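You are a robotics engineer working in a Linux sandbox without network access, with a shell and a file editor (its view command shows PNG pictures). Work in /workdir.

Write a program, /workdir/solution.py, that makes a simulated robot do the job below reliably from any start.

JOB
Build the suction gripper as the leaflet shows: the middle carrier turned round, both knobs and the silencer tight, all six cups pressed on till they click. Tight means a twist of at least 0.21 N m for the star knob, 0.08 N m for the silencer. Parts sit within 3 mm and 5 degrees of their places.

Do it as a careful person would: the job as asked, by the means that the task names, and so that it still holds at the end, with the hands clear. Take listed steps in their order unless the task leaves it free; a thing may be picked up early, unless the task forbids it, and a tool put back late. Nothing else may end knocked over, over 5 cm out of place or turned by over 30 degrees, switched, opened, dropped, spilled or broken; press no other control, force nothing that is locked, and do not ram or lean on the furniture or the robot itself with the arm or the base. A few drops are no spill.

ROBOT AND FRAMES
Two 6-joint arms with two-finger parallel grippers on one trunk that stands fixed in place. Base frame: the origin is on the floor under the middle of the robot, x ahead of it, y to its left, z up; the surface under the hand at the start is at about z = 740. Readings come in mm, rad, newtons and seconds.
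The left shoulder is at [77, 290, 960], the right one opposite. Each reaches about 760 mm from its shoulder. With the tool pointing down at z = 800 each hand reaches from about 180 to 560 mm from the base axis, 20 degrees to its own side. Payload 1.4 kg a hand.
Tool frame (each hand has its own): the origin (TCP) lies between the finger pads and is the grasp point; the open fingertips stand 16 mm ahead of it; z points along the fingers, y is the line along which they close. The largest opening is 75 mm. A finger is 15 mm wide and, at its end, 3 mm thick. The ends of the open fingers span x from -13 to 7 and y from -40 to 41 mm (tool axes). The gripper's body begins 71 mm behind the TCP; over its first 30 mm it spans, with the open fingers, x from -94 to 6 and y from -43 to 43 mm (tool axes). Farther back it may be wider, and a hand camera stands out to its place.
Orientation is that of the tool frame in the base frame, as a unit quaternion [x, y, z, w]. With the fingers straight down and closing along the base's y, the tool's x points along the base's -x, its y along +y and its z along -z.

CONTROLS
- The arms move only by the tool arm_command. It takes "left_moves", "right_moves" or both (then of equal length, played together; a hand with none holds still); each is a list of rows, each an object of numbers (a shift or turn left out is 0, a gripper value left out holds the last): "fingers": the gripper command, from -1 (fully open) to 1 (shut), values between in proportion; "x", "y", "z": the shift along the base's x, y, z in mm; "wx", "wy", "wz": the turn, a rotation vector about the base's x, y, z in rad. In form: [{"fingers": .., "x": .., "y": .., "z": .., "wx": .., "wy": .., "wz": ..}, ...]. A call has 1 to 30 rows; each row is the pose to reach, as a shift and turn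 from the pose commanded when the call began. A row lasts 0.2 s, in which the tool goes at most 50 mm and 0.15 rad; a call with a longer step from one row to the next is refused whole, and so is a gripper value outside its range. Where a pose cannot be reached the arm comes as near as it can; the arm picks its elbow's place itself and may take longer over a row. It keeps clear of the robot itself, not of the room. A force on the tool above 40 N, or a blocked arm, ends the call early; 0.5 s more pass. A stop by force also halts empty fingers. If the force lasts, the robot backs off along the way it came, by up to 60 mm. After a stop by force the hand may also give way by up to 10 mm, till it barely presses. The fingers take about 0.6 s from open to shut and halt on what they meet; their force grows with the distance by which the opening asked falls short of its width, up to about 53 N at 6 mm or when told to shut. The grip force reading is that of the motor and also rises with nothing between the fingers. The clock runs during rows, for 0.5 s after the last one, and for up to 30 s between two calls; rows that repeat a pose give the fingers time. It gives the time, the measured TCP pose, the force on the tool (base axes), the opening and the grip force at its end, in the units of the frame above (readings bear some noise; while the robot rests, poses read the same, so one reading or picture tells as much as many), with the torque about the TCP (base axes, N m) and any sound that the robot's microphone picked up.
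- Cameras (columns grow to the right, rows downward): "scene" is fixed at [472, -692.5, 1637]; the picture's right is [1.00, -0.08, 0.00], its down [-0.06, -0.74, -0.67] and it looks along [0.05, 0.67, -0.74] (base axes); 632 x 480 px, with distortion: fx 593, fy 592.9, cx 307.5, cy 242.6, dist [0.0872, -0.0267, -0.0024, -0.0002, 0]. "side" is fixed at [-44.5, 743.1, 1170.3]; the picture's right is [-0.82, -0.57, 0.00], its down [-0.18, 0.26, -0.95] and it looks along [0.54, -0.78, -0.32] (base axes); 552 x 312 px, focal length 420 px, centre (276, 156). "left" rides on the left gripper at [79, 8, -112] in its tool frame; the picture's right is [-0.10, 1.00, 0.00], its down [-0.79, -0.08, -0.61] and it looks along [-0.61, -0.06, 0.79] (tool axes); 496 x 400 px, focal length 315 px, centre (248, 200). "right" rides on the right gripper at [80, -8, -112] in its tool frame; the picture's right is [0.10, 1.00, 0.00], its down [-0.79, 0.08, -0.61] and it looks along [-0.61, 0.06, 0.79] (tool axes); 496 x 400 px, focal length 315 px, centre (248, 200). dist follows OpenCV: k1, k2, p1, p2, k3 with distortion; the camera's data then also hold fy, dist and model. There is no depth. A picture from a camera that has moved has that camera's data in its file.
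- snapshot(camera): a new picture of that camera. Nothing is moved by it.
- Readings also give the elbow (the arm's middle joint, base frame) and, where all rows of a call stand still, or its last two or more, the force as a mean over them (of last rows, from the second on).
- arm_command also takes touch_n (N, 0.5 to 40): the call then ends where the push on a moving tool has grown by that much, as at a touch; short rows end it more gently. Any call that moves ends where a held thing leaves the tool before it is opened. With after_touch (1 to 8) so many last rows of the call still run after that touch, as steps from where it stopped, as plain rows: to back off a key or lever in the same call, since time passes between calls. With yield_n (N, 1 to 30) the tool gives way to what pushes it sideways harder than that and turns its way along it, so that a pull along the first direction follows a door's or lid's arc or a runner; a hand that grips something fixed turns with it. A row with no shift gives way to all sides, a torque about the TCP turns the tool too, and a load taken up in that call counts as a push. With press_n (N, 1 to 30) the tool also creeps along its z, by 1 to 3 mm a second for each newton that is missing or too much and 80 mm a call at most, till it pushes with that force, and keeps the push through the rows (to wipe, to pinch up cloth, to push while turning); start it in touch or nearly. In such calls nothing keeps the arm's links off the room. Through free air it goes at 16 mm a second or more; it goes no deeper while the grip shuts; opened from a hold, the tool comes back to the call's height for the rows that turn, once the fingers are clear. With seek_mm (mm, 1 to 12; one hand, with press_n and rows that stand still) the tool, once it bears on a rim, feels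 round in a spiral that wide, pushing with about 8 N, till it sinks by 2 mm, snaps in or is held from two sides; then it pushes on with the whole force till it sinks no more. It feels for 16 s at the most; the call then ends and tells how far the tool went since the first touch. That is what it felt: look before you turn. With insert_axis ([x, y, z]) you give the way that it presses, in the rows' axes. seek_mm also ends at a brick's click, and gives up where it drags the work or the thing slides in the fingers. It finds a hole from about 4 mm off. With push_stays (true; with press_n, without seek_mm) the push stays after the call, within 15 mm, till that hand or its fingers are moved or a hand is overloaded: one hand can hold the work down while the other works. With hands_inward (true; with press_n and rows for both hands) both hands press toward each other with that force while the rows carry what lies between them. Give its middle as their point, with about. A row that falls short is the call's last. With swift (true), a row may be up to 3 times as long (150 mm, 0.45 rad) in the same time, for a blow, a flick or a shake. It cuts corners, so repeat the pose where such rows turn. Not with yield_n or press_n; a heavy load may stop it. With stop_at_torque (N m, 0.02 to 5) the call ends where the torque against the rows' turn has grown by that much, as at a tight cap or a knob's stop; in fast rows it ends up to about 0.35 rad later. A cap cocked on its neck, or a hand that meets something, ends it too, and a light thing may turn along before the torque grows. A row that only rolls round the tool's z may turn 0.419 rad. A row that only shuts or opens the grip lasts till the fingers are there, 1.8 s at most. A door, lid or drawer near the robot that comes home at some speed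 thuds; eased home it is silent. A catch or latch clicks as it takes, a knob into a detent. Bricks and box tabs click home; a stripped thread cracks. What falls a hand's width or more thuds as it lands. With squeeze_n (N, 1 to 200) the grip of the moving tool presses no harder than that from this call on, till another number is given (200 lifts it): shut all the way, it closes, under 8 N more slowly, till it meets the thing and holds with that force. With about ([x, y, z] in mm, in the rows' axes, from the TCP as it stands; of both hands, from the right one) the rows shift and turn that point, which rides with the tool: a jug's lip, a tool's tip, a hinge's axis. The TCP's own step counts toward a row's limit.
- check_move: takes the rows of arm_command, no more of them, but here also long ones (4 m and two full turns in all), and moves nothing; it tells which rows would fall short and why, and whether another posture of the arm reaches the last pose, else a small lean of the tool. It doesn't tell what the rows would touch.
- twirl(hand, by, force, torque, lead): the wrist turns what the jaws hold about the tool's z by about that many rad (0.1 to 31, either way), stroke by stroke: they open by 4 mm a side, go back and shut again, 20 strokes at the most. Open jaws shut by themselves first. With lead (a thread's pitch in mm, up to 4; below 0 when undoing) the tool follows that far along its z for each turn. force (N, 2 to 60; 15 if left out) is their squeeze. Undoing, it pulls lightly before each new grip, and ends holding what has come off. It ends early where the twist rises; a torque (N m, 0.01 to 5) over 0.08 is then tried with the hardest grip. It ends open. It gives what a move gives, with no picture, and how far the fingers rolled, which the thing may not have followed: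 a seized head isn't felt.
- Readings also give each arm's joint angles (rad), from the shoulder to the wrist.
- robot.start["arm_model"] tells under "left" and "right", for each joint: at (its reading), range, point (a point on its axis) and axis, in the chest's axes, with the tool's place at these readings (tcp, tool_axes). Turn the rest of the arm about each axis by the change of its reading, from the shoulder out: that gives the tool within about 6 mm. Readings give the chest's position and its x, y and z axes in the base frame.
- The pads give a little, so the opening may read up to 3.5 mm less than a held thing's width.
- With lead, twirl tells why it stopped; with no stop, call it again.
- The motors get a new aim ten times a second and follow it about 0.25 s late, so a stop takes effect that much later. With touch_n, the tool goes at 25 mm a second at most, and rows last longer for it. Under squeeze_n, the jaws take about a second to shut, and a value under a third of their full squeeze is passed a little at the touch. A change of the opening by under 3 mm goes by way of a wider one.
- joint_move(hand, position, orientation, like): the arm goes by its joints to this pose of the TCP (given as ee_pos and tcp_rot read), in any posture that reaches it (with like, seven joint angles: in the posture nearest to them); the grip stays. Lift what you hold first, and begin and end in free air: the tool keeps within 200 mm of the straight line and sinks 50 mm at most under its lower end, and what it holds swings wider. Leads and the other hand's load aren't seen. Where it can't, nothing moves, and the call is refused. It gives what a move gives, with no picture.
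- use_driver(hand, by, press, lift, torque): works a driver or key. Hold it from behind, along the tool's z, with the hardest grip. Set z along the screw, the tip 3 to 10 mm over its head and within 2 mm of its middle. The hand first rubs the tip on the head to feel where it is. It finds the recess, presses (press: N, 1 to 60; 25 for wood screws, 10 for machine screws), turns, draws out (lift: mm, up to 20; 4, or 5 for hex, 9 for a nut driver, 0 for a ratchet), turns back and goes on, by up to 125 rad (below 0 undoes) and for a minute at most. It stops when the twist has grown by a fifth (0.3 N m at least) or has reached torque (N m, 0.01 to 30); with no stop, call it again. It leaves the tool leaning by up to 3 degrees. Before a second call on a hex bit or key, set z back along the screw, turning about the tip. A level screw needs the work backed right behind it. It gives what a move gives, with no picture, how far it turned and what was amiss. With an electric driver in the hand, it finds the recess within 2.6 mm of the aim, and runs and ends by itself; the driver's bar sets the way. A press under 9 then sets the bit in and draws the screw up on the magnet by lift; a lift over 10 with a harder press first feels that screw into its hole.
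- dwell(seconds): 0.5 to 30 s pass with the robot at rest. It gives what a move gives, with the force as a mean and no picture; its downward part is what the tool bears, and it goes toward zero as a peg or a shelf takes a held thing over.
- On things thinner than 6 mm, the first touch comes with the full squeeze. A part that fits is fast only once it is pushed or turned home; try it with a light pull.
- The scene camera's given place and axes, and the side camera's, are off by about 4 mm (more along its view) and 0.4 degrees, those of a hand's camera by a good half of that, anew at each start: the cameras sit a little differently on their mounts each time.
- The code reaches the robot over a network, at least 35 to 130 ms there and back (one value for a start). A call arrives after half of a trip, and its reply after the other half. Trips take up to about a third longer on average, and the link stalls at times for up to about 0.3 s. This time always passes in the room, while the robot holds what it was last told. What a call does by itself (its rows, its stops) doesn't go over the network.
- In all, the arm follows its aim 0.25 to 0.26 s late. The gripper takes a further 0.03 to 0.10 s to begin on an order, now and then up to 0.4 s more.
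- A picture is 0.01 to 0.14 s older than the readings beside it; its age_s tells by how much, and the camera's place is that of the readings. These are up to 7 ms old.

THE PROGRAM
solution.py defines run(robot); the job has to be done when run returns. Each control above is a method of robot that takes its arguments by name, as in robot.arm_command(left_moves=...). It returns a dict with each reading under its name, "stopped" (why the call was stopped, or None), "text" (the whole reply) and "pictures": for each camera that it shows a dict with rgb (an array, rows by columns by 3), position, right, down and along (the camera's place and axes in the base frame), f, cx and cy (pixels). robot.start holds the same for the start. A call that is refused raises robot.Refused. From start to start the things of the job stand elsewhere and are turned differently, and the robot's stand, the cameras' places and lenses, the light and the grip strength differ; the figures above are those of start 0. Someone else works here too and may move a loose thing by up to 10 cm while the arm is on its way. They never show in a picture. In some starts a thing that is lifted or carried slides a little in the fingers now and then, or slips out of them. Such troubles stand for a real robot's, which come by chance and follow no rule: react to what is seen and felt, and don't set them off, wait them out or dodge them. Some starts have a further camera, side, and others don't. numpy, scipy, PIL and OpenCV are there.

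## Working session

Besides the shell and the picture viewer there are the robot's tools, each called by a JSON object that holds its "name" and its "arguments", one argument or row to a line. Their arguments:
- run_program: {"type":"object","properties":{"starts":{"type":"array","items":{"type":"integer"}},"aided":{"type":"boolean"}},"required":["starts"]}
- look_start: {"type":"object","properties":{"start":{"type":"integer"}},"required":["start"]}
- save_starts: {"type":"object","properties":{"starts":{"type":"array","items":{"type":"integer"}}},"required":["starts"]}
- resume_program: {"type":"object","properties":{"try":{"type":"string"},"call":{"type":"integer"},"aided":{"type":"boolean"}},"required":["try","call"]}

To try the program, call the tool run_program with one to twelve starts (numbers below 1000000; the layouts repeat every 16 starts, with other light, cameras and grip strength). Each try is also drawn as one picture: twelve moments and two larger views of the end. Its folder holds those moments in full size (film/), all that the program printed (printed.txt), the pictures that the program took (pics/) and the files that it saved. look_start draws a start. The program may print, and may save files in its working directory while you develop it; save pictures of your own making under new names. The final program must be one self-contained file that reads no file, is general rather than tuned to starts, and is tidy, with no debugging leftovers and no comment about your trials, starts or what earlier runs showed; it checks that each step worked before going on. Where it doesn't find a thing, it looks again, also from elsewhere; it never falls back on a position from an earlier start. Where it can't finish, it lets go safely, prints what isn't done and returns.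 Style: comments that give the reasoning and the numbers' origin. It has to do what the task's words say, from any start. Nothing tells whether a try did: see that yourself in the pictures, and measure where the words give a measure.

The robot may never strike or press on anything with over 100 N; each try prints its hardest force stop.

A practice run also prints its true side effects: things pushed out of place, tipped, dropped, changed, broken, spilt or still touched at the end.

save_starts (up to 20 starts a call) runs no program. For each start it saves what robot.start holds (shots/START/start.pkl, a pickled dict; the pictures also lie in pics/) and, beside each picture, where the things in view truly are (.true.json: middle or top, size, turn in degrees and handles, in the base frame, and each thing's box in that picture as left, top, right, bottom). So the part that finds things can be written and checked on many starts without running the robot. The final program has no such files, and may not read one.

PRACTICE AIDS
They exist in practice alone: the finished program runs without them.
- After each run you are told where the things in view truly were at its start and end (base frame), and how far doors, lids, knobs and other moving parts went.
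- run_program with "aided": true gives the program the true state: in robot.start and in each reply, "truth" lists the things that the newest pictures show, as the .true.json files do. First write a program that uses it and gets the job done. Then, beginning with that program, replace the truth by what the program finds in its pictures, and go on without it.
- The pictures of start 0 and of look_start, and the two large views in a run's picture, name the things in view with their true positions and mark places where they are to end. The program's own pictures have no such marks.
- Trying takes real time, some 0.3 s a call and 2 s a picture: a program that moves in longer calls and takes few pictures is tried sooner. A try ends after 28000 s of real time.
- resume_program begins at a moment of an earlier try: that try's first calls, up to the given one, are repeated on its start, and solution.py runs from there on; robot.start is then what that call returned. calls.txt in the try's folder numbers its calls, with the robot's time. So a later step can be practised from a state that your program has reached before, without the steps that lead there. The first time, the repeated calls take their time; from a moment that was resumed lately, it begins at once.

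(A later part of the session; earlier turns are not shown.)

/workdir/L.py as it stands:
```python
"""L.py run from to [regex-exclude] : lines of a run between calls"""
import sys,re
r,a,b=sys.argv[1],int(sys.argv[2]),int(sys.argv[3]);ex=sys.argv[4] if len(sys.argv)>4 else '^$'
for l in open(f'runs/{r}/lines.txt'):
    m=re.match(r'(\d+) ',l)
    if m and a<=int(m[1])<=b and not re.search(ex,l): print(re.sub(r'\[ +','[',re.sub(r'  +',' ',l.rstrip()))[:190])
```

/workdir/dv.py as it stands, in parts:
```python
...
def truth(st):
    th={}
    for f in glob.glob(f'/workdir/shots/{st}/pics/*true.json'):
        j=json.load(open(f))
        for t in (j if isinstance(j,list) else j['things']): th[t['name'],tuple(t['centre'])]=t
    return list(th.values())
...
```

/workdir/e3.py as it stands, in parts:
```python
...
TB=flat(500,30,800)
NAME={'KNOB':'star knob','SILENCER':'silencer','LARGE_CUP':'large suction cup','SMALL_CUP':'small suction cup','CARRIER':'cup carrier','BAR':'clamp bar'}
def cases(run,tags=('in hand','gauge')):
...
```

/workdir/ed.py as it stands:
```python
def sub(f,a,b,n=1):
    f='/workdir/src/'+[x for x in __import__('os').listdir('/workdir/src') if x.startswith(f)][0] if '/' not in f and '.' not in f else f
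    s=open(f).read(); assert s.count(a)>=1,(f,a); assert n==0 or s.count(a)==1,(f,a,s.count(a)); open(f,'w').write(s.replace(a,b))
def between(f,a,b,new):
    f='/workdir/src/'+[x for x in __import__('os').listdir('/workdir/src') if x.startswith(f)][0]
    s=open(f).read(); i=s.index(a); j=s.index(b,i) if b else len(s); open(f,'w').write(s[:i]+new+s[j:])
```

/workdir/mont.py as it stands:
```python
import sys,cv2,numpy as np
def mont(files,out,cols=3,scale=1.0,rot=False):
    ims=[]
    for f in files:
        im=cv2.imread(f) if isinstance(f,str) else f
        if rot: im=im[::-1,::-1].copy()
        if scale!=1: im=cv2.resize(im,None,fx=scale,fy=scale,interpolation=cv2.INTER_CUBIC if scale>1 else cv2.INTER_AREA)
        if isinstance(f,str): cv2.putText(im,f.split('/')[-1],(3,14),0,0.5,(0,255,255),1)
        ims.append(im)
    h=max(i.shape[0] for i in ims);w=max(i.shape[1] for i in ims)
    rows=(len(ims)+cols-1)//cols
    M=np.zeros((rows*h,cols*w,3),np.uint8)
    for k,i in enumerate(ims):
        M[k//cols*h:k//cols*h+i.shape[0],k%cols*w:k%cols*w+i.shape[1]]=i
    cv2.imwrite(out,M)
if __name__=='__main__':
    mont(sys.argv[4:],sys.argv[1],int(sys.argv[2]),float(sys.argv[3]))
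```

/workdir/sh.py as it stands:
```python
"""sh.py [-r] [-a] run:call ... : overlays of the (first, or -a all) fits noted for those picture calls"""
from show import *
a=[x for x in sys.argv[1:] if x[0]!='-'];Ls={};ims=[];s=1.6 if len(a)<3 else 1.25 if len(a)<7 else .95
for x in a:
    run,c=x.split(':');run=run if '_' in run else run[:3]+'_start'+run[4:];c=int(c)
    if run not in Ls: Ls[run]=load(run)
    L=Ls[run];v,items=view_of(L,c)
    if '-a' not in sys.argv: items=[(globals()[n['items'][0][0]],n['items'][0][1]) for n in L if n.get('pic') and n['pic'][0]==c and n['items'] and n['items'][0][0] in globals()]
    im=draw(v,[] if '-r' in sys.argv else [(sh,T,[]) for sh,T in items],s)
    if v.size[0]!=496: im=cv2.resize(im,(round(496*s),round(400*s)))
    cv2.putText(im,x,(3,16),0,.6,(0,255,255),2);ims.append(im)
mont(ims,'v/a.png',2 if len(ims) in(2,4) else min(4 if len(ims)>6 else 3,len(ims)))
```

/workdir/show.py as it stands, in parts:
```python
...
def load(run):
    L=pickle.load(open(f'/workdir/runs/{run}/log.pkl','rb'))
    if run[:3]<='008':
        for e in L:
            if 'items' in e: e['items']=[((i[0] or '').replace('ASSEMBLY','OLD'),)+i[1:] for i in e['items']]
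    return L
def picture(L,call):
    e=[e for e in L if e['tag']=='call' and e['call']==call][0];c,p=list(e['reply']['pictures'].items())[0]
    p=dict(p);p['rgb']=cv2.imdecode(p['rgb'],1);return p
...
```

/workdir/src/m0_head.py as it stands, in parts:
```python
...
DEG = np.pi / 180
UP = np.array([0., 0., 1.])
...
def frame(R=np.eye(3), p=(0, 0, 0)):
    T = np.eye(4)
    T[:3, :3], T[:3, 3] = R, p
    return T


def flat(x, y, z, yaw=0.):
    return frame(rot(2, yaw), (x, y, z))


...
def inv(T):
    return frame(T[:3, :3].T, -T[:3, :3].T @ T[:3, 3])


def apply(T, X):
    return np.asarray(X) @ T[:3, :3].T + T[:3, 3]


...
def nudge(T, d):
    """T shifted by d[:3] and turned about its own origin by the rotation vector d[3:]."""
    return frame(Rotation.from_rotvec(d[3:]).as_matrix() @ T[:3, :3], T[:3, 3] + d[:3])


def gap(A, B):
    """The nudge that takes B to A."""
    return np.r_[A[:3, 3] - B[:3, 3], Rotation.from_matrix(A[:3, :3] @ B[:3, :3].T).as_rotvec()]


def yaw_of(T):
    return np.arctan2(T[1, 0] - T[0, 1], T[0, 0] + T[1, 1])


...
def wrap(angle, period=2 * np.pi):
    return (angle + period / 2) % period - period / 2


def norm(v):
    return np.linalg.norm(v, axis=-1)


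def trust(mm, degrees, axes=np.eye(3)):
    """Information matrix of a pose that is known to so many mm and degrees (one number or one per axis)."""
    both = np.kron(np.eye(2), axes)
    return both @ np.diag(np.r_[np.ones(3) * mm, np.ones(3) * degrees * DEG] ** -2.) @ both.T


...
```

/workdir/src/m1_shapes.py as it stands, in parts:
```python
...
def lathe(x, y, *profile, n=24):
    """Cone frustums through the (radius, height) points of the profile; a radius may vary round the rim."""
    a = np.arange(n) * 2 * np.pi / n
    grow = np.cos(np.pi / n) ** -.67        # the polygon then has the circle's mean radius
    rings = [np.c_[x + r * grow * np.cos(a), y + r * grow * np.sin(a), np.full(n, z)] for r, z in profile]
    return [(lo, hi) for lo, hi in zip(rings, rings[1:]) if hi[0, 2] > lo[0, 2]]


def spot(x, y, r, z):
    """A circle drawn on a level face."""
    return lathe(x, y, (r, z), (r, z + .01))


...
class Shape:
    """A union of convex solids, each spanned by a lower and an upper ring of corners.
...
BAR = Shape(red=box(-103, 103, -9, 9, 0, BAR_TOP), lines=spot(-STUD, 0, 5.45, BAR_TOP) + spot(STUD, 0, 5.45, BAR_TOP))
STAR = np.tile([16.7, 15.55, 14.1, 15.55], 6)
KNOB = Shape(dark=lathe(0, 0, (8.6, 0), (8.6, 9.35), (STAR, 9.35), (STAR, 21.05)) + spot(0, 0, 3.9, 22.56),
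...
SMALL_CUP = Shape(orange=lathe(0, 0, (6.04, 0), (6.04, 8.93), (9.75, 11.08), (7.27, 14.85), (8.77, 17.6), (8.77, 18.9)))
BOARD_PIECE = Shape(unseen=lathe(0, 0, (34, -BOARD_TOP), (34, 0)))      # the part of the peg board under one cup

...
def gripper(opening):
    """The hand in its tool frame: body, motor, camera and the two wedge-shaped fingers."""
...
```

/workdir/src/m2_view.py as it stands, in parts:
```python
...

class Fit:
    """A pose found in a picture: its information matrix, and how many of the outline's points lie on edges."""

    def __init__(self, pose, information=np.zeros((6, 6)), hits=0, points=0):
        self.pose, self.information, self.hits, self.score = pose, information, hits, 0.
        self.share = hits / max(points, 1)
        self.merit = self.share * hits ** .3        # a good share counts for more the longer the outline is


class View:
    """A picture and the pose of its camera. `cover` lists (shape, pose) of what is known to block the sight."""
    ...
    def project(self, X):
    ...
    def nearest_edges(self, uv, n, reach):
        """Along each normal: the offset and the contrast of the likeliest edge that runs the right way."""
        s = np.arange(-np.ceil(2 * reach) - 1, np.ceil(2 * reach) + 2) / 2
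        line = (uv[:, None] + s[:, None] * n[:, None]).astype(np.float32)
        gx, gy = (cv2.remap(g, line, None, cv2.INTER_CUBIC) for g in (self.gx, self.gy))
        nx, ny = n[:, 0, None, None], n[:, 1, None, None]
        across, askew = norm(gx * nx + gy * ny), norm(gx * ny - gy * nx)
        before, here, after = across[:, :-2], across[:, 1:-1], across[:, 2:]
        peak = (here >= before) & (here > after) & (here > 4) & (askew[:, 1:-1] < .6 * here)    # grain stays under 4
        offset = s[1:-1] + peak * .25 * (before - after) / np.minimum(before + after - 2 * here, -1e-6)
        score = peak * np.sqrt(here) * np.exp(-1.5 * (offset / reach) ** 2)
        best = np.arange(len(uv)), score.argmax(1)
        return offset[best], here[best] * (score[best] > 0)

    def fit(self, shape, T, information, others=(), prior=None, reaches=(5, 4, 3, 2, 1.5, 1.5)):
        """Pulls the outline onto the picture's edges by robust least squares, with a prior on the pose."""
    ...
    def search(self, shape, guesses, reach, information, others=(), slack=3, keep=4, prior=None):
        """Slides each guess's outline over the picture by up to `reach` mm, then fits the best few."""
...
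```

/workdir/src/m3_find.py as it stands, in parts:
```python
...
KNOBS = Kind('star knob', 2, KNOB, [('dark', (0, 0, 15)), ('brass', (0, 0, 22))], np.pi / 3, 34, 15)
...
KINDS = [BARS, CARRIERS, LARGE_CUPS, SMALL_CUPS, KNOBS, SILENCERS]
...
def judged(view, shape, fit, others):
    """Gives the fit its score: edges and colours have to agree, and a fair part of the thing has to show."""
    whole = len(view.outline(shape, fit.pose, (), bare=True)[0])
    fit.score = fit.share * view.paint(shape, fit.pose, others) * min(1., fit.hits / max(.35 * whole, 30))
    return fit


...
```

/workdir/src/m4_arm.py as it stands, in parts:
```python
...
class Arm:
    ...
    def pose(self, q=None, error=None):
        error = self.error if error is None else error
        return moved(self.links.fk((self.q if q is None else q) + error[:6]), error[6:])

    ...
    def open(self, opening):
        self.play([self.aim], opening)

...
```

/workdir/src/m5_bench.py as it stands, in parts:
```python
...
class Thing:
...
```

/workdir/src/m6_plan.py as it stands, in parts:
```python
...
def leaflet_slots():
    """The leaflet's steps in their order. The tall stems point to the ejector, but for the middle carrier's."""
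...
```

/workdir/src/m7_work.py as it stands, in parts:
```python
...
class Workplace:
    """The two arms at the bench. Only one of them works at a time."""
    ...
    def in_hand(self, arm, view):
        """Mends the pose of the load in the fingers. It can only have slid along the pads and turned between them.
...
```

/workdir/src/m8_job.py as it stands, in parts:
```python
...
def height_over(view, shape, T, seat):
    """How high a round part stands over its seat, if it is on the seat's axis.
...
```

```bash
cd /workdir; export OMP_NUM_THREADS=1; python3 - <<'E'
from ed import *
between('m1','STAR = np.tile','BOARD_PIECE =','''STAR = np.tile([17., 15.8, 14.35, 15.8], 6)
KNOB = Shape(smooth=True, brass=spot(0, 0, 6.37, 22.7),
             dark=lathe(0, 0, (8.9, .5), (8.9, 9.55), (STAR, 9.55), (STAR, 21.6)) + spot(0, 0, 4.25, 22.71),
             bevel=lathe(0, 0, (STAR, 21.6), (STAR - .6, 22.)))
SILENCER = Shape(smooth=True, dark=lathe(0, 0, (11.48, -.1), (11.48, 9.87)) + spot(0, 0, 10.93, 9.87),
                 pale=lathe(0, 0, (10.93, 9.87), (10.93, 43.43), (10.09, 44.58)))
LARGE_CUP = Shape(smooth=True, blue=lathe(
    0, 0, (7.46, .8), (7.46, 9.5), (12.8, 11.46), (13.48, 13.6), (9.74, 17.98), (13.61, 23.91)))
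SMALL_CUP = Shape(smooth=True, orange=lathe(
    0, 0, (6.04, .58), (6.04, 8.45), (8.9, 10.35), (9.4, 11.66), (7.09, 15.24), (9.49, 19.04)))
''')
sub('m2','''        return offset[best], here[best] * (score[best] > 0)
''','''        # Light bleeds over an edge, which shifts it toward its dark side: by 0.6 pixels between black and white.
        beside = uv[:, None] + (offset[best][:, None] + [-1.7, 1.7])[:, :, None] * n[:, None]
        a, b = (cv2.remap(self.smooth, beside.astype(np.float32), None, cv2.INTER_LINEAR) + 4).transpose(1, 0, 2)
        bleed = BLEED[0] * ((b - a) ** 3 / (b + a)).sum(1) / (((b - a) ** 2).sum(1) + 1e-6)
        return offset[best] + bleed, here[best] * (score[best] > 0)
''')
sub('m2','class Fit:','BLEED = [.6]\nclass Fit:')
E
cat dv.py; cat e4.py; ls runs
```

```text
import pickle,json,glob,time,sys,os
for f in sorted(x[:-3] for x in os.listdir('/workdir/src') if x[0]=='m'): exec(open(f'/workdir/src/{f}.py').read())
from mont import mont
np.set_printoptions(precision=1,suppress=True,linewidth=200)
def draw(view,items,s=2,im=None):
    im=cv2.resize(view.rgb[:,:,::-1],None,fx=s,fy=s,interpolation=cv2.INTER_CUBIC) if im is None else im
    for shape,T,others in items:
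        X,D=view.outline(shape,T,others)
        if not len(X): continue
        uv,n=view.normals(T,X,D);off,mag=view.nearest_edges(uv,n,1.5)
        for p,o,m in zip(uv,off,mag):
            cv2.circle(im,tuple(np.round(((p+.5)*s-.5)*8).astype(int)),3,(0,255,255) if m>0 and abs(o)<.8 else (255,0,255),-1,cv2.LINE_AA,3)
    return im
def truth(st):
    th={}
    for f in glob.glob(f'/workdir/shots/{st}/pics/*true.json'):
        j=json.load(open(f))
        for t in (j if isinstance(j,list) else j['things']): th[t['name'],tuple(t['centre'])]=t
    return list(th.values())
def classes(v):
    im=np.zeros_like(v.rgb)+np.uint8([0,110,0])
    for c,k in dict(pale=(255,255,255),dark=(0,0,0),blue=(255,0,0),orange=(0,140,255),red=(0,0,255),brass=(0,255,255)).items(): im[v.mask(c)]=k
    return im
"""e4.py run from to : each in-hand/gauge fit against the truth"""
from e3 import *
for L,e,c,nm,T,B,mid,p,t in cases(sys.argv[1]):
    if int(sys.argv[2])<=c<=int(sys.argv[3]):
        eye=e['pose'][:3,3];ray=(mid-eye)/norm(mid-eye);side=np.cross(UP,ray);side/=norm(side);up=np.cross(ray,side)
        print(c,nm,e['tag'],'err',np.array([(mid-p)@ray,(mid-p)@side,(mid-p)@up]),'ray %.0f'%(np.arccos(-ray[2])/DEG),'share %.2f score %.2f'%(e['items'][0][2],e['items'][0][4]),'slid',int(e.get('slid',0)),t['centre'],'tilt',t['tilt'])
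002_start0
003_start0
004_start0
004_start1
004_start2
005_start0
006_start0
006_start1
007_start0
007_start2
008_start0
008_start2
008_start9
009_start9
010_start9
011_start9
012_start9
013_start9
014_start9
015_start0
015_start1
015_start2
015_start3
015_start4
015_start5
```

```bash
cd /workdir; export OMP_NUM_THREADS=1; cat > r1.py <<'E'
"""r1.py KINDS runs... : replays in_hand over each held episode with the present source; errors against the truth"""
from e3 import *
import types
if 'B' in os.environ: BLEED[0]=float(os.environ['B'])
NOTES=[]
def note(tag,view=None,items=(),**k): NOTES.append((tag,items,k))
KIND={k:next(x for x in KINDS if x.shape is globals()[k]) for k in NAME}
def episodes(run):
    L=load(run);eps=[];new=True
    for e in L:
        if e['tag']=='taking': new=True
        if e['tag']=='in hand':
            if new or eps[-1][0]['items'][0][0]!=e['items'][0][0]: eps.append([]);new=False
            eps[-1].append(e)
    return L,eps
if __name__=='__main__':
  kinds=sys.argv[1].split(',');ALL={}
  for run in sys.argv[2:]:
    L,eps=episodes(run);calls={e['call']:e for e in L if e['tag']=='call'};bases={e['pic'][0]:e for e in L if e['tag']=='base' and e.get('pic')}
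    for ep in eps:
        nm=ep[0]['items'][0][0]
        if nm not in kinds: continue
        kind=KIND[nm];arm=types.SimpleNamespace(load=Thing(kind,None),holds=lambda k:True);rows=[]
        for i,e in enumerate(ep):
            c=e['pic'][0];p=dict(calls[c]['reply']['pictures'][e['pic'][1]]);p['rgb']=cv2.imdecode(p['rgb'],1)
            op,tool=e['cover'][0];v=View(p,e['pose'],[(gripper(op)[0],tool)]);arm.pose=lambda:tool
            if i==0:
                F=e['items'][0][1];g=e['gap'];T=frame(Rotation.from_rotvec(-g[3:]).as_matrix()@F[:3,:3],F[:3,3]-g[:3]);arm.hold=arm.gripped=inv(tool)@T
            try: Workplace.in_hand(None,arm,v)
            except Setback as s: rows.append('%d:FAIL'%c);continue
            n=NOTES[-1];T=tool@arm.hold;mid=apply(T,kind.shape.middle);old=apply(e['items'][0][1],kind.shape.middle)
            if c not in bases: continue
            B=bases[c]['items'][0][1]
            if os.environ.get('RB'):
                B=v.fit(globals()[bases[c]['items'][0][0]],B,trust(3,.5),[(kind.shape,T)],prior=nudge(B,-bases[c]['gap']),reaches=(2,2,1.5,1.5)).pose
            ts=[(apply(B@inv(TB),t['centre']),t) for t in calls[c]['reply'].get('truth',[]) if t['name']==NAME[nm]]
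            if not ts: continue
            P,t=min(ts,key=lambda t:norm(t[0]-mid))
            if norm(P-mid)>20: continue
            eye=e['pose'][:3,3];ray=(mid-eye)/norm(mid-eye);side=np.cross(UP,ray);side/=norm(side);up=np.cross(ray,side)
            r=[(mid-P)@ray,(mid-P)@side,(mid-P)@up,(old-P)@ray,n[2]['slid'],np.arccos(B[:3,2]@T[:3,2])/DEG,t['tilt'],np.arccos(-ray[2])/DEG,n[1][0][1].share,n[1][0][1].score,c];rows.append(r)
        R=np.array([r for r in rows if not isinstance(r,str)]);fails=[r for r in rows if isinstance(r,str)]
        if len(R):
            ALL.setdefault(nm,[]).append(R)
            print('%s %4d %-9s %-5s n=%2d along %5.1f ±%.1f (old %5.1f) side %4.1f up %4.1f slid %.2f tilt %.1f true %.1f ray %.0f share %.2f score %.2f'%(run[:3]+'.'+run[9:],ep[0]['call'],nm,ep[0]['pic'][1],len(R),R[:,0].mean(),R[:,0].std(),R[:,3].mean(),*R[:,[1,2,4,5,6,7,8,9]].mean(0)),*fails)
            if os.environ.get('V'): print(R)
        elif fails: print(run,nm,fails)
  for nm,Rs in ALL.items(): print(nm,'rms of episode medians',np.round(np.sqrt(np.mean([np.median(R[:,:4],0)**2 for R in Rs],0)),2).tolist())
E
R="015_start0 015_start1 015_start2 015_start3 015_start4 015_start5"; time (python3 r1.py KNOB,SILENCER $R > /tmp/a1.txt 2>&1 & python3 r1.py LARGE_CUP,SMALL_CUP $R > /tmp/a2.txt 2>&1; wait); cat /tmp/a1.txt /tmp/a2.txt
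```

```text
Traceback (most recent call last):
  File "/workdir/r1.py", line 29, in <module>
    try: Workplace.in_hand(None,arm,v)
         ~~~~~~~~~~~~~~~~~^^^^^^^^^^^^
  File "<string>", line 140, in in_hand
NameError: name 'note' is not defined. Did you mean: 'None'?
Traceback (most recent call last):
  File "/workdir/r1.py", line 29, in <module>
    try: Workplace.in_hand(None,arm,v)
         ~~~~~~~~~~~~~~~~~^^^^^^^^^^^^
  File "<string>", line 140, in in_hand
NameError: name 'note' is not defined. Did you mean: 'None'?
real	0m1.860s
user	0m2.680s
sys	0m0.400s
```

```bash
cd /workdir; export OMP_NUM_THREADS=1; sed -i 's/^KIND=/import dv;dv.note=note\nKIND=/' r1.py
R="015_start0 015_start1 015_start2 015_start3 015_start4 015_start5"; time (python3 r1.py KNOB,SILENCER $R > /tmp/a1.txt 2>&1 & python3 r1.py LARGE_CUP,SMALL_CUP $R > /tmp/a2.txt 2>&1; wait); cat /tmp/a1.txt /tmp/a2.txt
```

```text
015.0  180 KNOB      right n= 3 along   1.3 ±0.4 (old   0.8) side -0.2 up  0.3 slid 0.00 tilt 0.5 true 1.0 ray 50 share 0.81 score 0.55
015.0  323 KNOB      right n= 3 along   1.7 ±2.3 (old  -1.6) side  0.7 up -0.3 slid 0.33 tilt 3.2 true 1.7 ray 80 share 0.64 score 0.39
015.0  565 SILENCER  left  n= 3 along  -0.1 ±0.2 (old  -1.1) side  0.1 up -0.3 slid 0.00 tilt 0.7 true 0.7 ray 64 share 0.79 score 0.56
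015.1  149 KNOB      right n= 3 along  -0.5 ±0.3 (old   0.4) side -0.3 up  0.7 slid 0.00 tilt 0.5 true 0.7 ray 67 share 0.73 score 0.42
015.2  171 KNOB      right n= 3 along  -1.9 ±0.2 (old  -1.1) side -0.5 up  0.0 slid 0.00 tilt 0.6 true 0.7 ray 66 share 0.76 score 0.46
015.2  328 KNOB      right n=17 along  -2.1 ±1.2 (old  -4.0) side  0.8 up -0.2 slid 0.00 tilt 6.5 true 4.8 ray 82 share 0.69 score 0.38
015.2  442 KNOB      left  n= 3 along  -0.1 ±0.2 (old   0.5) side  0.6 up -0.1 slid 0.00 tilt 0.9 true 0.7 ray 57 share 0.86 score 0.59
015.2  672 SILENCER  left  n= 3 along  -0.3 ±0.1 (old  -1.9) side  0.1 up -0.1 slid 0.00 tilt 1.8 true 0.3 ray 66 share 0.77 score 0.53
015.3  160 KNOB      right n= 3 along   0.3 ±0.1 (old   0.1) side -0.8 up  0.5 slid 0.00 tilt 0.6 true 0.3 ray 52 share 0.85 score 0.57
015.3  296 KNOB      right n=17 along  -2.3 ±0.4 (old  -4.3) side  0.2 up  0.5 slid 0.00 tilt 5.3 true 4.0 ray 77 share 0.84 score 0.45
015.3  415 KNOB      left  n= 3 along  -0.4 ±0.1 (old  -0.7) side  0.8 up  1.0 slid 0.00 tilt 0.8 true 1.0 ray 51 share 0.95 score 0.61
015.3  682 SILENCER  left  n= 3 along   0.6 ±0.1 (old   0.3) side  0.1 up -0.3 slid 0.00 tilt 0.8 true 0.7 ray 69 share 0.85 score 0.53
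015.4  149 KNOB      right n= 3 along  -1.4 ±0.3 (old  -0.6) side -0.5 up  0.1 slid 0.00 tilt 1.9 true 1.3 ray 71 share 0.81 score 0.47
015.4  280 KNOB      left  n= 3 along  -1.5 ±0.1 (old  -0.6) side  0.6 up  0.2 slid 0.00 tilt 0.7 true 1.0 ray 66 share 0.75 score 0.43
015.4  558 SILENCER  right n=11 along  -0.4 ±0.8 (old  -1.5) side  0.1 up -0.1 slid 0.09 tilt 3.0 true 3.1 ray 71 share 0.83 score 0.65
015.5  186 KNOB      right n= 3 along  -0.1 ±0.4 (old  -0.4) side -0.7 up  0.3 slid 0.00 tilt 0.3 true 0.3 ray 55 share 0.93 score 0.61
015.5  319 KNOB      right n= 3 along  -0.6 ±1.6 (old  -2.4) side  0.7 up  0.8 slid 0.00 tilt 4.2 true 2.7 ray 76 share 0.78 score 0.44
015.5  580 SILENCER  right n= 3 along  -0.2 ±0.4 (old  -1.0) side  0.3 up -0.2 slid 0.00 tilt 0.3 true 0.7 ray 69 share 0.80 score 0.54
KNOB rms of episode medians [1.35, 0.57, 0.5, 2.01]
SILENCER rms of episode medians [0.42, 0.11, 0.3, 1.22]
015.3  928 LARGE_CUP left  n=17 along  -0.3 ±0.4 (old  -9.5) side  0.4 up  0.7 slid 0.06 tilt 4.7 true 4.6 ray 59 share 0.86 score 0.58
015.3 1048 LARGE_CUP left  n= 3 along  -1.2 ±0.2 (old  -0.6) side  0.4 up  0.8 slid 0.00 tilt 0.8 true 1.0 ray 42 share 0.94 score 0.93
015.3 1076 LARGE_CUP right n=17 along  -0.6 ±0.4 (old  -5.0) side -0.1 up  0.2 slid 0.00 tilt 2.4 true 1.9 ray 75 share 0.90 score 0.60
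015.3 1177 LARGE_CUP left  n=17 along   0.9 ±0.3 (old  -7.7) side  0.3 up  0.3 slid 0.00 tilt 4.7 true 4.8 ray 58 share 0.93 score 0.69
015.3 1295 LARGE_CUP left  n=14 along   0.7 ±0.3 (old  -1.7) side  0.3 up  0.1 slid 0.00 tilt 2.5 true 2.6 ray 60 share 0.91 score 0.61
015.3 1375 LARGE_CUP right n= 3 along   0.1 ±0.3 (old  -0.1) side -0.5 up  0.2 slid 0.00 tilt 0.8 true 0.3 ray 47 share 0.91 score 0.91
015.3 1399 SMALL_CUP left  n= 3 along   0.4 ±0.3 (old   1.7) side  0.1 up  0.7 slid 0.00 tilt 0.6 true 0.7 ray 57 share 0.94 score 0.75
015.3 1424 SMALL_CUP right n= 3 along  -0.2 ±0.2 (old  -0.1) side -0.2 up  0.6 slid 0.00 tilt 1.1 true 1.0 ray 57 share 0.89 score 0.76
015.3 1447 SMALL_CUP right n= 3 along  -1.1 ±0.2 (old   0.9) side  0.2 up  0.2 slid 0.00 tilt 0.4 true 0.7 ray 62 share 0.89 score 0.70
015.4  763 LARGE_CUP left  n= 3 along  -0.8 ±0.4 (old   0.2) side  0.3 up  0.3 slid 0.00 tilt 0.9 true 1.0 ray 56 share 0.86 score 0.50
015.4  789 LARGE_CUP right n=17 along   1.4 ±0.4 (old -11.0) side -0.5 up  0.3 slid 0.06 tilt 7.2 true 7.8 ray 60 share 0.87 score 0.79
015.4  931 LARGE_CUP left  n= 3 along   0.1 ±0.5 (old   1.4) side  0.6 up  0.2 slid 0.00 tilt 0.5 true 0.3 ray 56 share 0.89 score 0.61
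015.4  955 LARGE_CUP right n= 3 along   0.6 ±0.5 (old  -0.3) side  0.1 up  0.4 slid 0.00 tilt 0.2 true 0.7 ray 47 share 0.95 score 0.95
015.4  977 SMALL_CUP left  n= 3 along  -0.1 ±0.9 (old   1.4) side  1.2 up  0.5 slid 0.00 tilt 1.2 true 1.0 ray 62 share 0.87 score 0.61
015.4  998 SMALL_CUP right n= 3 along  -0.6 ±0.1 (old  -0.3) side -0.1 up  0.5 slid 0.00 tilt 0.6 true 0.3 ray 62 share 0.82 score 0.75
015.4 1026 SMALL_CUP right n= 3 along   1.7 ±0.3 (old   2.1) side -0.0 up  0.2 slid 0.00 tilt 0.7 true 0.3 ray 62 share 0.86 score 0.78
015.5  762 LARGE_CUP right n=17 along   0.1 ±0.3 (old  -9.3) side  0.2 up  0.8 slid 0.00 tilt 4.8 true 5.1 ray 57 share 0.85 score 0.56
015.5  879 LARGE_CUP left  n= 3 along  -1.3 ±0.3 (old  -0.7) side  0.6 up  0.7 slid 0.00 tilt 0.7 true 0.7 ray 43 share 0.94 score 0.78
015.5  902 LARGE_CUP right n=11 along   0.6 ±0.4 (old   2.8) side -0.1 up  0.3 slid 0.00 tilt 1.0 true 0.8 ray 68 share 0.89 score 0.35
LARGE_CUP rms of episode medians [0.82, 0.38, 0.49, 5.67]
SMALL_CUP rms of episode medians [0.81, 0.55, 0.45, 1.46]
real	1m17.559s
user	2m28.050s
sys	0m1.147s
```

```bash
cd /workdir; export OMP_NUM_THREADS=1; cat > r2.py <<'E'
"""r2.py KINDS runs... : replays gauge fits with the present source; height errors against the truth"""
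from r1 import *
HALF=dict(KNOB=11.15,SILENCER=22.5,LARGE_CUP=12,SMALL_CUP=9.5)
def unnudge(F,g): return frame(Rotation.from_rotvec(-g[3:]).as_matrix()@F[:3,:3],F[:3,3]-g[:3])
if __name__=='__main__':
  kinds=sys.argv[1].split(',');slots=leaflet_slots()
  for run in sys.argv[2:]:
    D={}
    for L,e,c,nm,T,B,mid,P,t in cases(run,('gauge',)):
        if nm not in kinds: continue
        kind=KIND[nm];shape=kind.shape;p=picture(L,c);op,tool=e['cover'][0];v=View(p,e['pose'],[(gripper(op)[0],tool)])
        b=[x for x in L if x['tag']=='base' and x.get('pic') and x['pic'][0]==c][0];asm=globals()[b['items'][0][0]]
        if os.environ.get('RB'): B=v.fit(asm,B,trust(3,.5),[(shape,T)],prior=unnudge(B,b['gap']),reaches=(2,2,1.5,1.5)).pose
        slot=min(slots,key=lambda s:norm(apply(B,s.pose[:3,3])-T[:3,3])+100*(s.kind is not kind));seat=B@slot.pose;G=unnudge(T,e['gap']);others=[(asm,B)]
        spins, spin = ([-20, 0, 20], 20) if kind is KNOBS else ([0], 1)
        fit=judged(v,shape,v.search(shape,[G@flat(0,0,0,a*DEG) for a in spins],5.,trust((1,1,3),(.5,.5,spin)),others,slack=1),others)
        h=height_over(v,shape,fit.pose,seat);true=t['centre'][2]-HALF[nm]-800-slot.pose[2,3]
        yaw=wrap(yaw_of(inv(B)@fit.pose)-t['yaw']*DEG,np.pi/3)/DEG;oy=wrap(yaw_of(inv(B)@T)-t['yaw']*DEG,np.pi/3)/DEG
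        ray=mid-v.pose[:3,3];ray/=norm(ray);off=gap(fit.pose,seat)[:3];side=np.cross(UP,ray);side/=norm(side)
        D.setdefault((nm,slot.name,e['pic'][1]),[]).append([h-true,e['height']-true,yaw,oy,norm(off[:2]),off@side,fit.score,e['items'][0][4],np.arccos(-ray[2])/DEG,c,true])
    for k,R in sorted(D.items()):
        R=np.array(R);print(run[:3]+'.'+run[9:],'%-16s %-5s n=%2d h %4.1f ±%.1f max %.1f (old %4.1f ±%.1f)'%(k[1],k[2],len(R),R[:,0].mean(),R[:,0].std(),abs(R[:,0]).max(),R[:,1].mean(),R[:,1].std()),
            'yaw %4.1f max %.0f (old max %.0f)'%(R[:,2].mean(),abs(R[:,2]).max(),abs(R[:,3]).max()) if k[0]=='KNOB' else '','off %.1f side %.1f score min %.2f (old %.2f) ray %.0f-%.0f'%(R[:,4].max(),abs(R[:,5]).max(),R[:,6].min(),R[:,7].min(),R[:,8].min(),R[:,8].max()))
        if os.environ.get('V'): print(R)
E
R="015_start0 015_start1 015_start2 015_start3 015_start4 015_start5"; time (python3 r2.py KNOB $R > /tmp/a1.txt 2>&1 & python3 r2.py SILENCER,LARGE_CUP,SMALL_CUP $R > /tmp/a2.txt 2>&1; wait); cat /tmp/a1.txt /tmp/a2.txt
```

```text
015.0 left knob        left  n=18 h -0.4 ±0.6 max 1.2 (old -0.2 ±0.6) yaw -21.8 max 30 (old max 30) off 1.6 side 0.5 score min 0.43 (old 0.35) ray 42-53
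015.0 left knob        right n= 1 h -0.6 ±0.0 max 0.6 (old -0.5 ±0.0) yaw -28.9 max 29 (old max 30) off 0.5 side 0.1 score min 0.53 (old 0.42) ray 72-72
015.0 right knob       right n=25 h  1.0 ±1.1 max 2.7 (old  1.3 ±1.1) yaw  8.3 max 30 (old max 30) off 1.3 side 0.7 score min 0.47 (old 0.45) ray 40-52
015.1 right knob       right n=15 h -0.1 ±0.3 max 0.7 (old  0.1 ±0.3) yaw 21.4 max 30 (old max 30) off 1.9 side 0.4 score min 0.47 (old 0.45) ray 41-60
015.2 left knob        left  n=19 h -0.5 ±0.4 max 1.1 (old -0.2 ±0.4) yaw -22.5 max 30 (old max 30) off 1.6 side 0.4 score min 0.43 (old 0.35) ray 43-55
015.2 right knob       right n=25 h  0.5 ±0.6 max 1.4 (old  0.7 ±0.6) yaw 10.6 max 30 (old max 30) off 1.6 side 0.6 score min 0.47 (old 0.44) ray 42-58
015.3 left knob        left  n=19 h -0.2 ±0.5 max 0.9 (old  0.0 ±0.5) yaw -19.4 max 29 (old max 30) off 1.2 side 0.5 score min 0.41 (old 0.36) ray 41-53
015.3 right knob       right n=24 h  0.2 ±0.3 max 0.7 (old  0.5 ±0.3) yaw 14.7 max 30 (old max 30) off 1.2 side 0.6 score min 0.46 (old 0.42) ray 42-54
015.4 left knob        left  n=19 h -0.4 ±0.3 max 0.9 (old -0.2 ±0.3) yaw -13.2 max 30 (old max 30) off 0.9 side 0.4 score min 0.44 (old 0.37) ray 41-57
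015.4 right knob       right n=22 h  0.1 ±0.4 max 1.5 (old  0.3 ±0.4) yaw -2.5 max 30 (old max 30) off 1.4 side 0.5 score min 0.49 (old 0.41) ray 36-63
015.5 left knob        left  n=18 h -0.4 ±0.4 max 1.0 (old -0.1 ±0.4) yaw -25.4 max 30 (old max 30) off 1.8 side 0.5 score min 0.43 (old 0.36) ray 41-53
015.5 left knob        right n= 1 h -0.1 ±0.0 max 0.1 (old  0.2 ±0.0) yaw 27.2 max 27 (old max 28) off 1.7 side 0.1 score min 0.46 (old 0.45) ray 69-69
015.5 right knob       right n=20 h  0.1 ±0.4 max 1.3 (old  0.3 ±0.4) yaw 20.7 max 30 (old max 30) off 0.9 side 0.6 score min 0.46 (old 0.44) ray 42-53
015.0 silencer         left  n= 1 h  0.4 ±0.0 max 0.4 (old  0.3 ±0.0)  off 2.0 side 0.2 score min 0.78 (old 0.83) ray 58-58
015.2 silencer         left  n= 1 h  0.8 ±0.0 max 0.8 (old  0.8 ±0.0)  off 1.7 side 0.1 score min 0.74 (old 0.80) ray 61-61
015.3 left large cup   left  n= 1 h  1.2 ±0.0 max 1.2 (old  1.2 ±0.0)  off 0.2 side 0.0 score min 1.00 (old 0.89) ray 35-35
015.3 middle large cup left  n= 1 h -0.1 ±0.0 max 0.1 (old -0.3 ±0.0)  off 0.5 side 0.0 score min 0.96 (old 0.84) ray 50-50
015.3 right large cup  right n= 1 h  0.0 ±0.0 max 0.0 (old  0.1 ±0.0)  off 0.8 side 0.0 score min 1.00 (old 0.89) ray 40-40
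015.3 silencer         left  n=27 h -0.4 ±0.3 max 0.9 (old -0.5 ±0.4)  off 0.6 side 0.6 score min 0.39 (old 0.42) ray 60-70
015.3 left small cup   left  n= 1 h -0.2 ±0.0 max 0.2 (old  0.4 ±0.0)  off 0.2 side 0.2 score min 0.97 (old 0.67) ray 50-50
015.3 middle small cup right n= 1 h  0.0 ±0.0 max 0.0 (old  0.6 ±0.0)  off 0.4 side 0.1 score min 0.97 (old 0.80) ray 50-50
015.3 right small cup  right n= 1 h -0.3 ±0.0 max 0.3 (old  0.1 ±0.0)  off 0.2 side 0.2 score min 0.80 (old 0.74) ray 55-55
015.4 left large cup   left  n= 1 h  0.3 ±0.0 max 0.3 (old  0.3 ±0.0)  off 0.2 side 0.0 score min 0.91 (old 0.90) ray 48-48
015.4 middle large cup left  n= 1 h  0.4 ±0.0 max 0.4 (old  0.1 ±0.0)  off 1.2 side 0.6 score min 0.87 (old 0.85) ray 49-49
015.4 right large cup  right n= 1 h  0.8 ±0.0 max 0.8 (old  0.9 ±0.0)  off 0.1 side 0.1 score min 0.98 (old 0.90) ray 39-39
015.4 silencer         left  n=16 h -0.3 ±0.3 max 0.6 (old -0.4 ±0.3)  off 1.4 side 1.0 score min 0.39 (old 0.49) ray 60-70
015.4 silencer         right n= 1 h -0.3 ±0.0 max 0.3 (old -0.3 ±0.0)  off 0.7 side 0.1 score min 0.67 (old 0.78) ray 66-66
015.4 left small cup   left  n= 1 h -0.3 ±0.0 max 0.3 (old  0.3 ±0.0)  off 0.8 side 0.2 score min 0.74 (old 0.71) ray 55-55
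015.4 middle small cup right n= 1 h  0.5 ±0.0 max 0.5 (old  1.1 ±0.0)  off 0.3 side 0.3 score min 0.89 (old 0.82) ray 54-54
015.4 right small cup  right n= 1 h  0.5 ±0.0 max 0.5 (old  0.9 ±0.0)  off 0.7 side 0.7 score min 0.86 (old 0.73) ray 56-56
015.5 left large cup   left  n= 1 h  1.3 ±0.0 max 1.3 (old  1.3 ±0.0)  off 0.3 side 0.2 score min 1.00 (old 0.91) ray 35-35
015.5 middle large cup right n= 1 h -0.1 ±0.0 max 0.1 (old -0.3 ±0.0)  off 0.3 side 0.1 score min 0.88 (old 0.76) ray 61-61
015.5 silencer         left  n=18 h -0.1 ±0.3 max 0.6 (old -0.2 ±0.3)  off 1.0 side 0.8 score min 0.45 (old 0.46) ray 61-71
015.5 silencer         right n= 1 h  0.1 ±0.0 max 0.1 (old -0.0 ±0.0)  off 0.8 side 0.2 score min 0.64 (old 0.67) ray 62-62
real	1m27.368s
user	1m47.718s
sys	0m1.138s
```

```bash
cd /workdir; export OMP_NUM_THREADS=1; python3 - <<'E'
from dv import *
names=set()
for s in sorted(map(int,os.listdir('shots'))):
    T=truth(s);names|={t['name'] for t in T}
    print(s,[(t['name'],t['centre'],t.get('size'),t.get('yaw')) for t in T if 'leaf' in t['name'] or 'board' in t['name']])
print(names)
E
python3 L.py 015_start5 940 1000 'base|calibrate' | cut -c1-170 | head -70
```

```text
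0 [('peg board', [416.0, -220.0, 748.0], [144.0, 92.0, 16.0], -92.0)]
1 [('peg board', [454.0, -157.0, 748.0], [144.0, 92.0, 16.0], -120.0)]
2 [('peg board', [381.0, -144.0, 748.0], [144.0, 92.0, 16.0], -56.0)]
3 [('peg board', [399.0, -191.0, 748.0], [144.0, 92.0, 16.0], -82.0)]
4 [('peg board', [404.0, -206.0, 748.0], [144.0, 92.0, 16.0], -53.0)]
5 [('peg board', [479.0, -145.0, 748.0], [144.0, 92.0, 16.0], -112.0)]
6 [('peg board', [426.0, -136.0, 748.0], [144.0, 92.0, 16.0], -95.0)]
7 [('peg board', [388.0, -118.0, 748.0], [144.0, 92.0, 16.0], -62.0)]
8 [('peg board', [390.0, -122.0, 748.0], [144.0, 92.0, 16.0], -117.0)]
9 [('peg board', [455.0, -191.0, 748.0], [144.0, 92.0, 16.0], -120.0)]
10 [('peg board', [404.0, -208.0, 748.0], [144.0, 92.0, 16.0], -80.0)]
11 [('peg board', [379.0, -131.0, 748.0], [144.0, 92.0, 16.0], -97.0)]
12 [('peg board', [456.0, -181.0, 748.0], [144.0, 92.0, 16.0], -82.0)]
13 [('peg board', [448.0, -164.0, 748.0], [144.0, 92.0, 16.0], -53.0)]
14 [('peg board', [382.0, -165.0, 748.0], [144.0, 92.0, 16.0], -113.0)]
15 [('peg board', [398.0, -157.0, 748.0], [144.0, 92.0, 16.0], -121.0)]
{'clamp bar', 'star knob', 'large suction cup', 'peg board', 'silencer', 'cup carrier', 'small suction cup'}
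940 dipped miss=[-0.3 -0.3 -3. -0.1 0.4 -0.1]
941 lowered miss=[-0.6 -0.3 2.5 0.1 0. 0. ]
943 in hand (0.67 150 0.35) (0.66 150 0.34) slid=False gap=[-0.4 -0.4 0.2 -0.6 0.1 -0. ]
943 off off=[-1.3 -1. 5.8 -0.3 -0.1 0. ] height=5.45
946 in hand (0.70 158 0.36) (0.67 153 0.35) slid=False gap=[0.1 0.1 -0. 0.2 0. 0. ]
946 off off=[-1. -0.6 5.7 -0. 0.1 -0. ] height=5.44
949 in hand (0.64 142 0.33) (0.64 133 0.31) slid=False gap=[-0.1 -0.1 0.1 -0.1 0.1 0. ]
949 off off=[-1.1 -0.7 5.8 0.1 -0.1 0. ] height=5.52
952 in hand (0.68 154 0.36) (0.62 154 0.31) slid=False gap=[-0.4 -0.3 0.1 0.2 0.1 0.1]
952 off off=[0.1 0.1 10.6 0.6 -0.3 0. ] height=10.64
956 dipped miss=[0.1 0.5 -3.4 0.7 -0.2 0. ]
957 >> None | heard: snap
957 lowered miss=[-1. 2.2 -1.8 0.2 0.4 0.2]
959 in hand (0.71 171 0.33) (0.66 150 0.33) slid=True gap=[-2.9 -2.2 1.1 -1.1 1. 0.1]
959 off off=[-1.2 -0.8 0.2 -0.9 1.3 -0. ] height=-0.06
963 gauge (0.79 150 0.76) gap=[0.6 0.5 -0.7 0.1 0. -0. ] height=-0.26
963 == fit the right large cup (1644 s, clock 1682)
963 plan direct=3.21 take=[inf 2.1] final=0.00
963 plan side=right at=[524.5 -120.5] lean=15.00 tilt=0.00 along=0 spot=False
965 sight (0.73 27 0.00) gap=[0.3 -1.2 -0.1 0. 0. -6.7]
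965 SETBACK why=the large suction cup is not where it was
970 survey large suction cup (1.00 36 1.00)
970 survey small suction cup (1.00 54 0.81) (1.00 55 0.67) (1.00 54 0.62)
970 plan direct=3.18 take=[inf 2.1] final=0.00
970 plan side=right at=[524.3 -120.4] lean=15.00 tilt=0.00 along=0 spot=False
972 sight (0.42 22 0.00) gap=[-1.7 3.9 -0.1 -0. -0.1 0.8]
972 SETBACK why=the large suction cup is not where it was
977 survey large suction cup (1.00 36 1.00)
977 survey small suction cup (1.00 54 0.81) (1.00 54 0.62) (1.00 54 0.62)
977 plan direct=3.18 take=[inf 2.1] final=0.00
977 plan side=right at=[524.3 -120.4] lean=15.00 tilt=0.00 along=0 spot=False
979 sight (0.70 30 0.00) gap=[-1.5 3. -0.2 -0. -0. 11. ]
979 SETBACK why=the large suction cup is not where it was
984 survey large suction cup (1.00 36 1.00)
984 survey small suction cup (1.00 54 0.81) (1.00 54 0.62) (1.00 54 0.58)
984 plan direct=3.18 take=[inf 2.1] final=0.00
984 plan side=right at=[524.3 -120.4] lean=15.00 tilt=0.00 along=0 spot=False
986 sight (0.49 23 0.00) gap=[-1.7 2.1 0.4 -0.1 0. 0. ]
986 SETBACK why=the large suction cup is not where it was
991 survey large suction cup (1.00 36 1.00)
991 survey small suction cup (1.00 54 0.81) (1.00 54 0.62) (1.00 54 0.58)
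991 plan direct=3.18 take=[inf 2.1] final=0.00
991 plan side=right at=[524.3 -120.4] lean=15.00 tilt=0.00 along=0 spot=False
993 sight (0.69 35 0.06) gap=[-0.7 -0.4 0.1 -0.1 0.1 -3.2]
993 SETBACK why=the large suction cup is not where it was
```

```bash
cd /workdir; export OMP_NUM_THREADS=1; python3 sh.py 015.5:965 015.5:970 015.5:993 015.5:963
```

```text
(no output)
```

View /workdir/v/a.png

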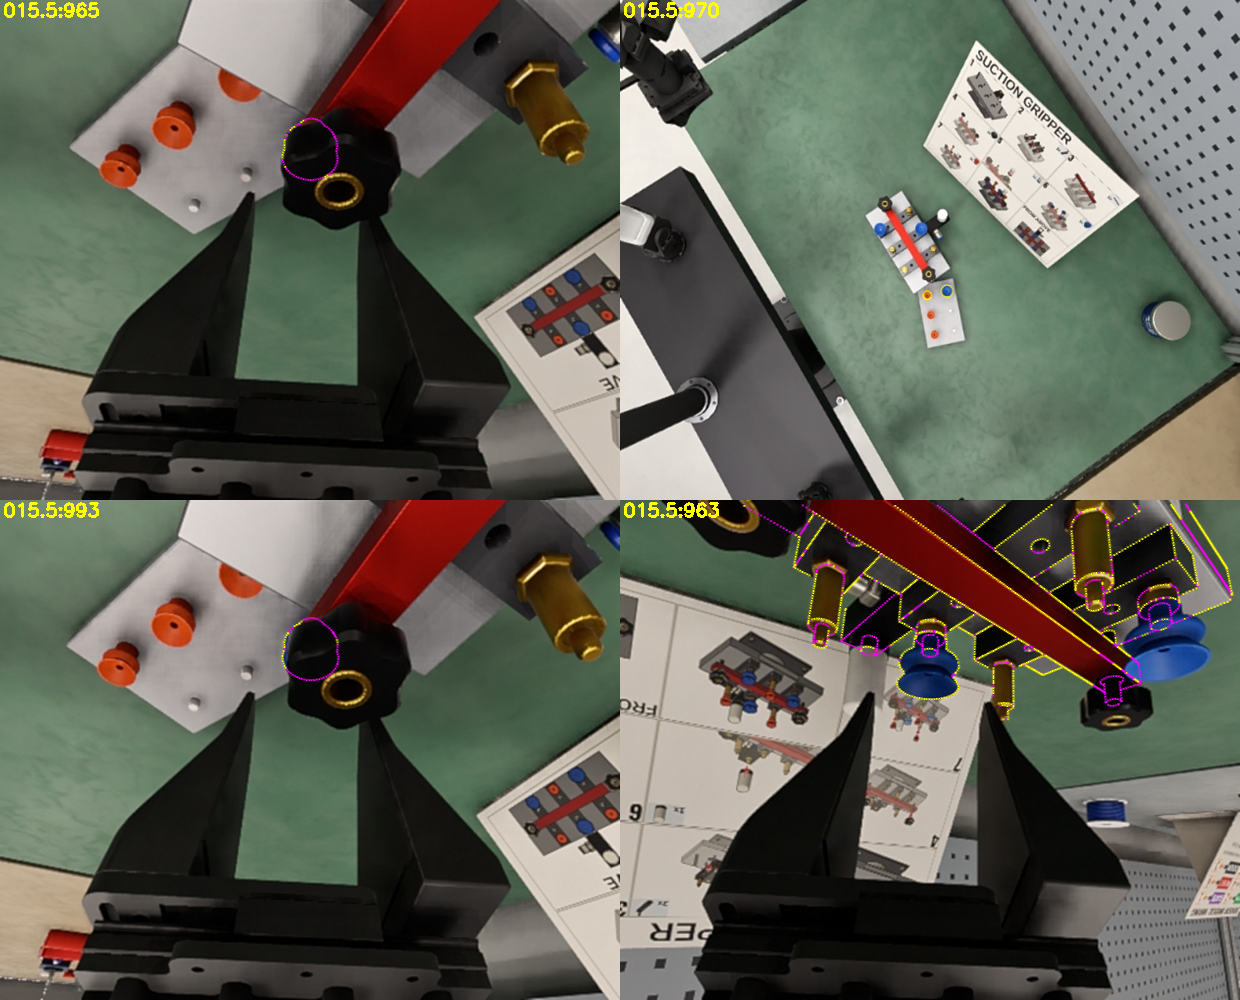

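```bash
cd /workdir; export OMP_NUM_THREADS=1; cat > l1.py <<'E'
from dv import *
ims=[]
for s in map(int,sys.argv[2:]):
    st=pickle.load(open(f'shots/{s}/start.pkl','rb'))
    if sys.argv[1] not in st['pictures']: continue
    v=View(st['pictures'][sys.argv[1]]);im=v.rgb[:,:,::-1].copy()
    for x in (600,640,700,800):
        P=v.project(np.array([[x,y,740.] for y in range(-200,301,20)])).round().astype(np.int32);cv2.polylines(im,[P],False,(0,255,255),1)
    for y in (-200,0,200):
        P=v.project(np.array([[x,y,740.] for x in range(600,801,20)])).round().astype(np.int32);cv2.polylines(im,[P],False,(255,0,255),1)
    im=cv2.resize(im,(474,360));cv2.putText(im,str(s),(3,16),0,.6,(0,255,255),2);ims.append(im)
mont(ims,'v/a.png',3)
E
python3 l1.py scene 0 1 2 3 4 6 7 8 9
```

```text
(no output)
```

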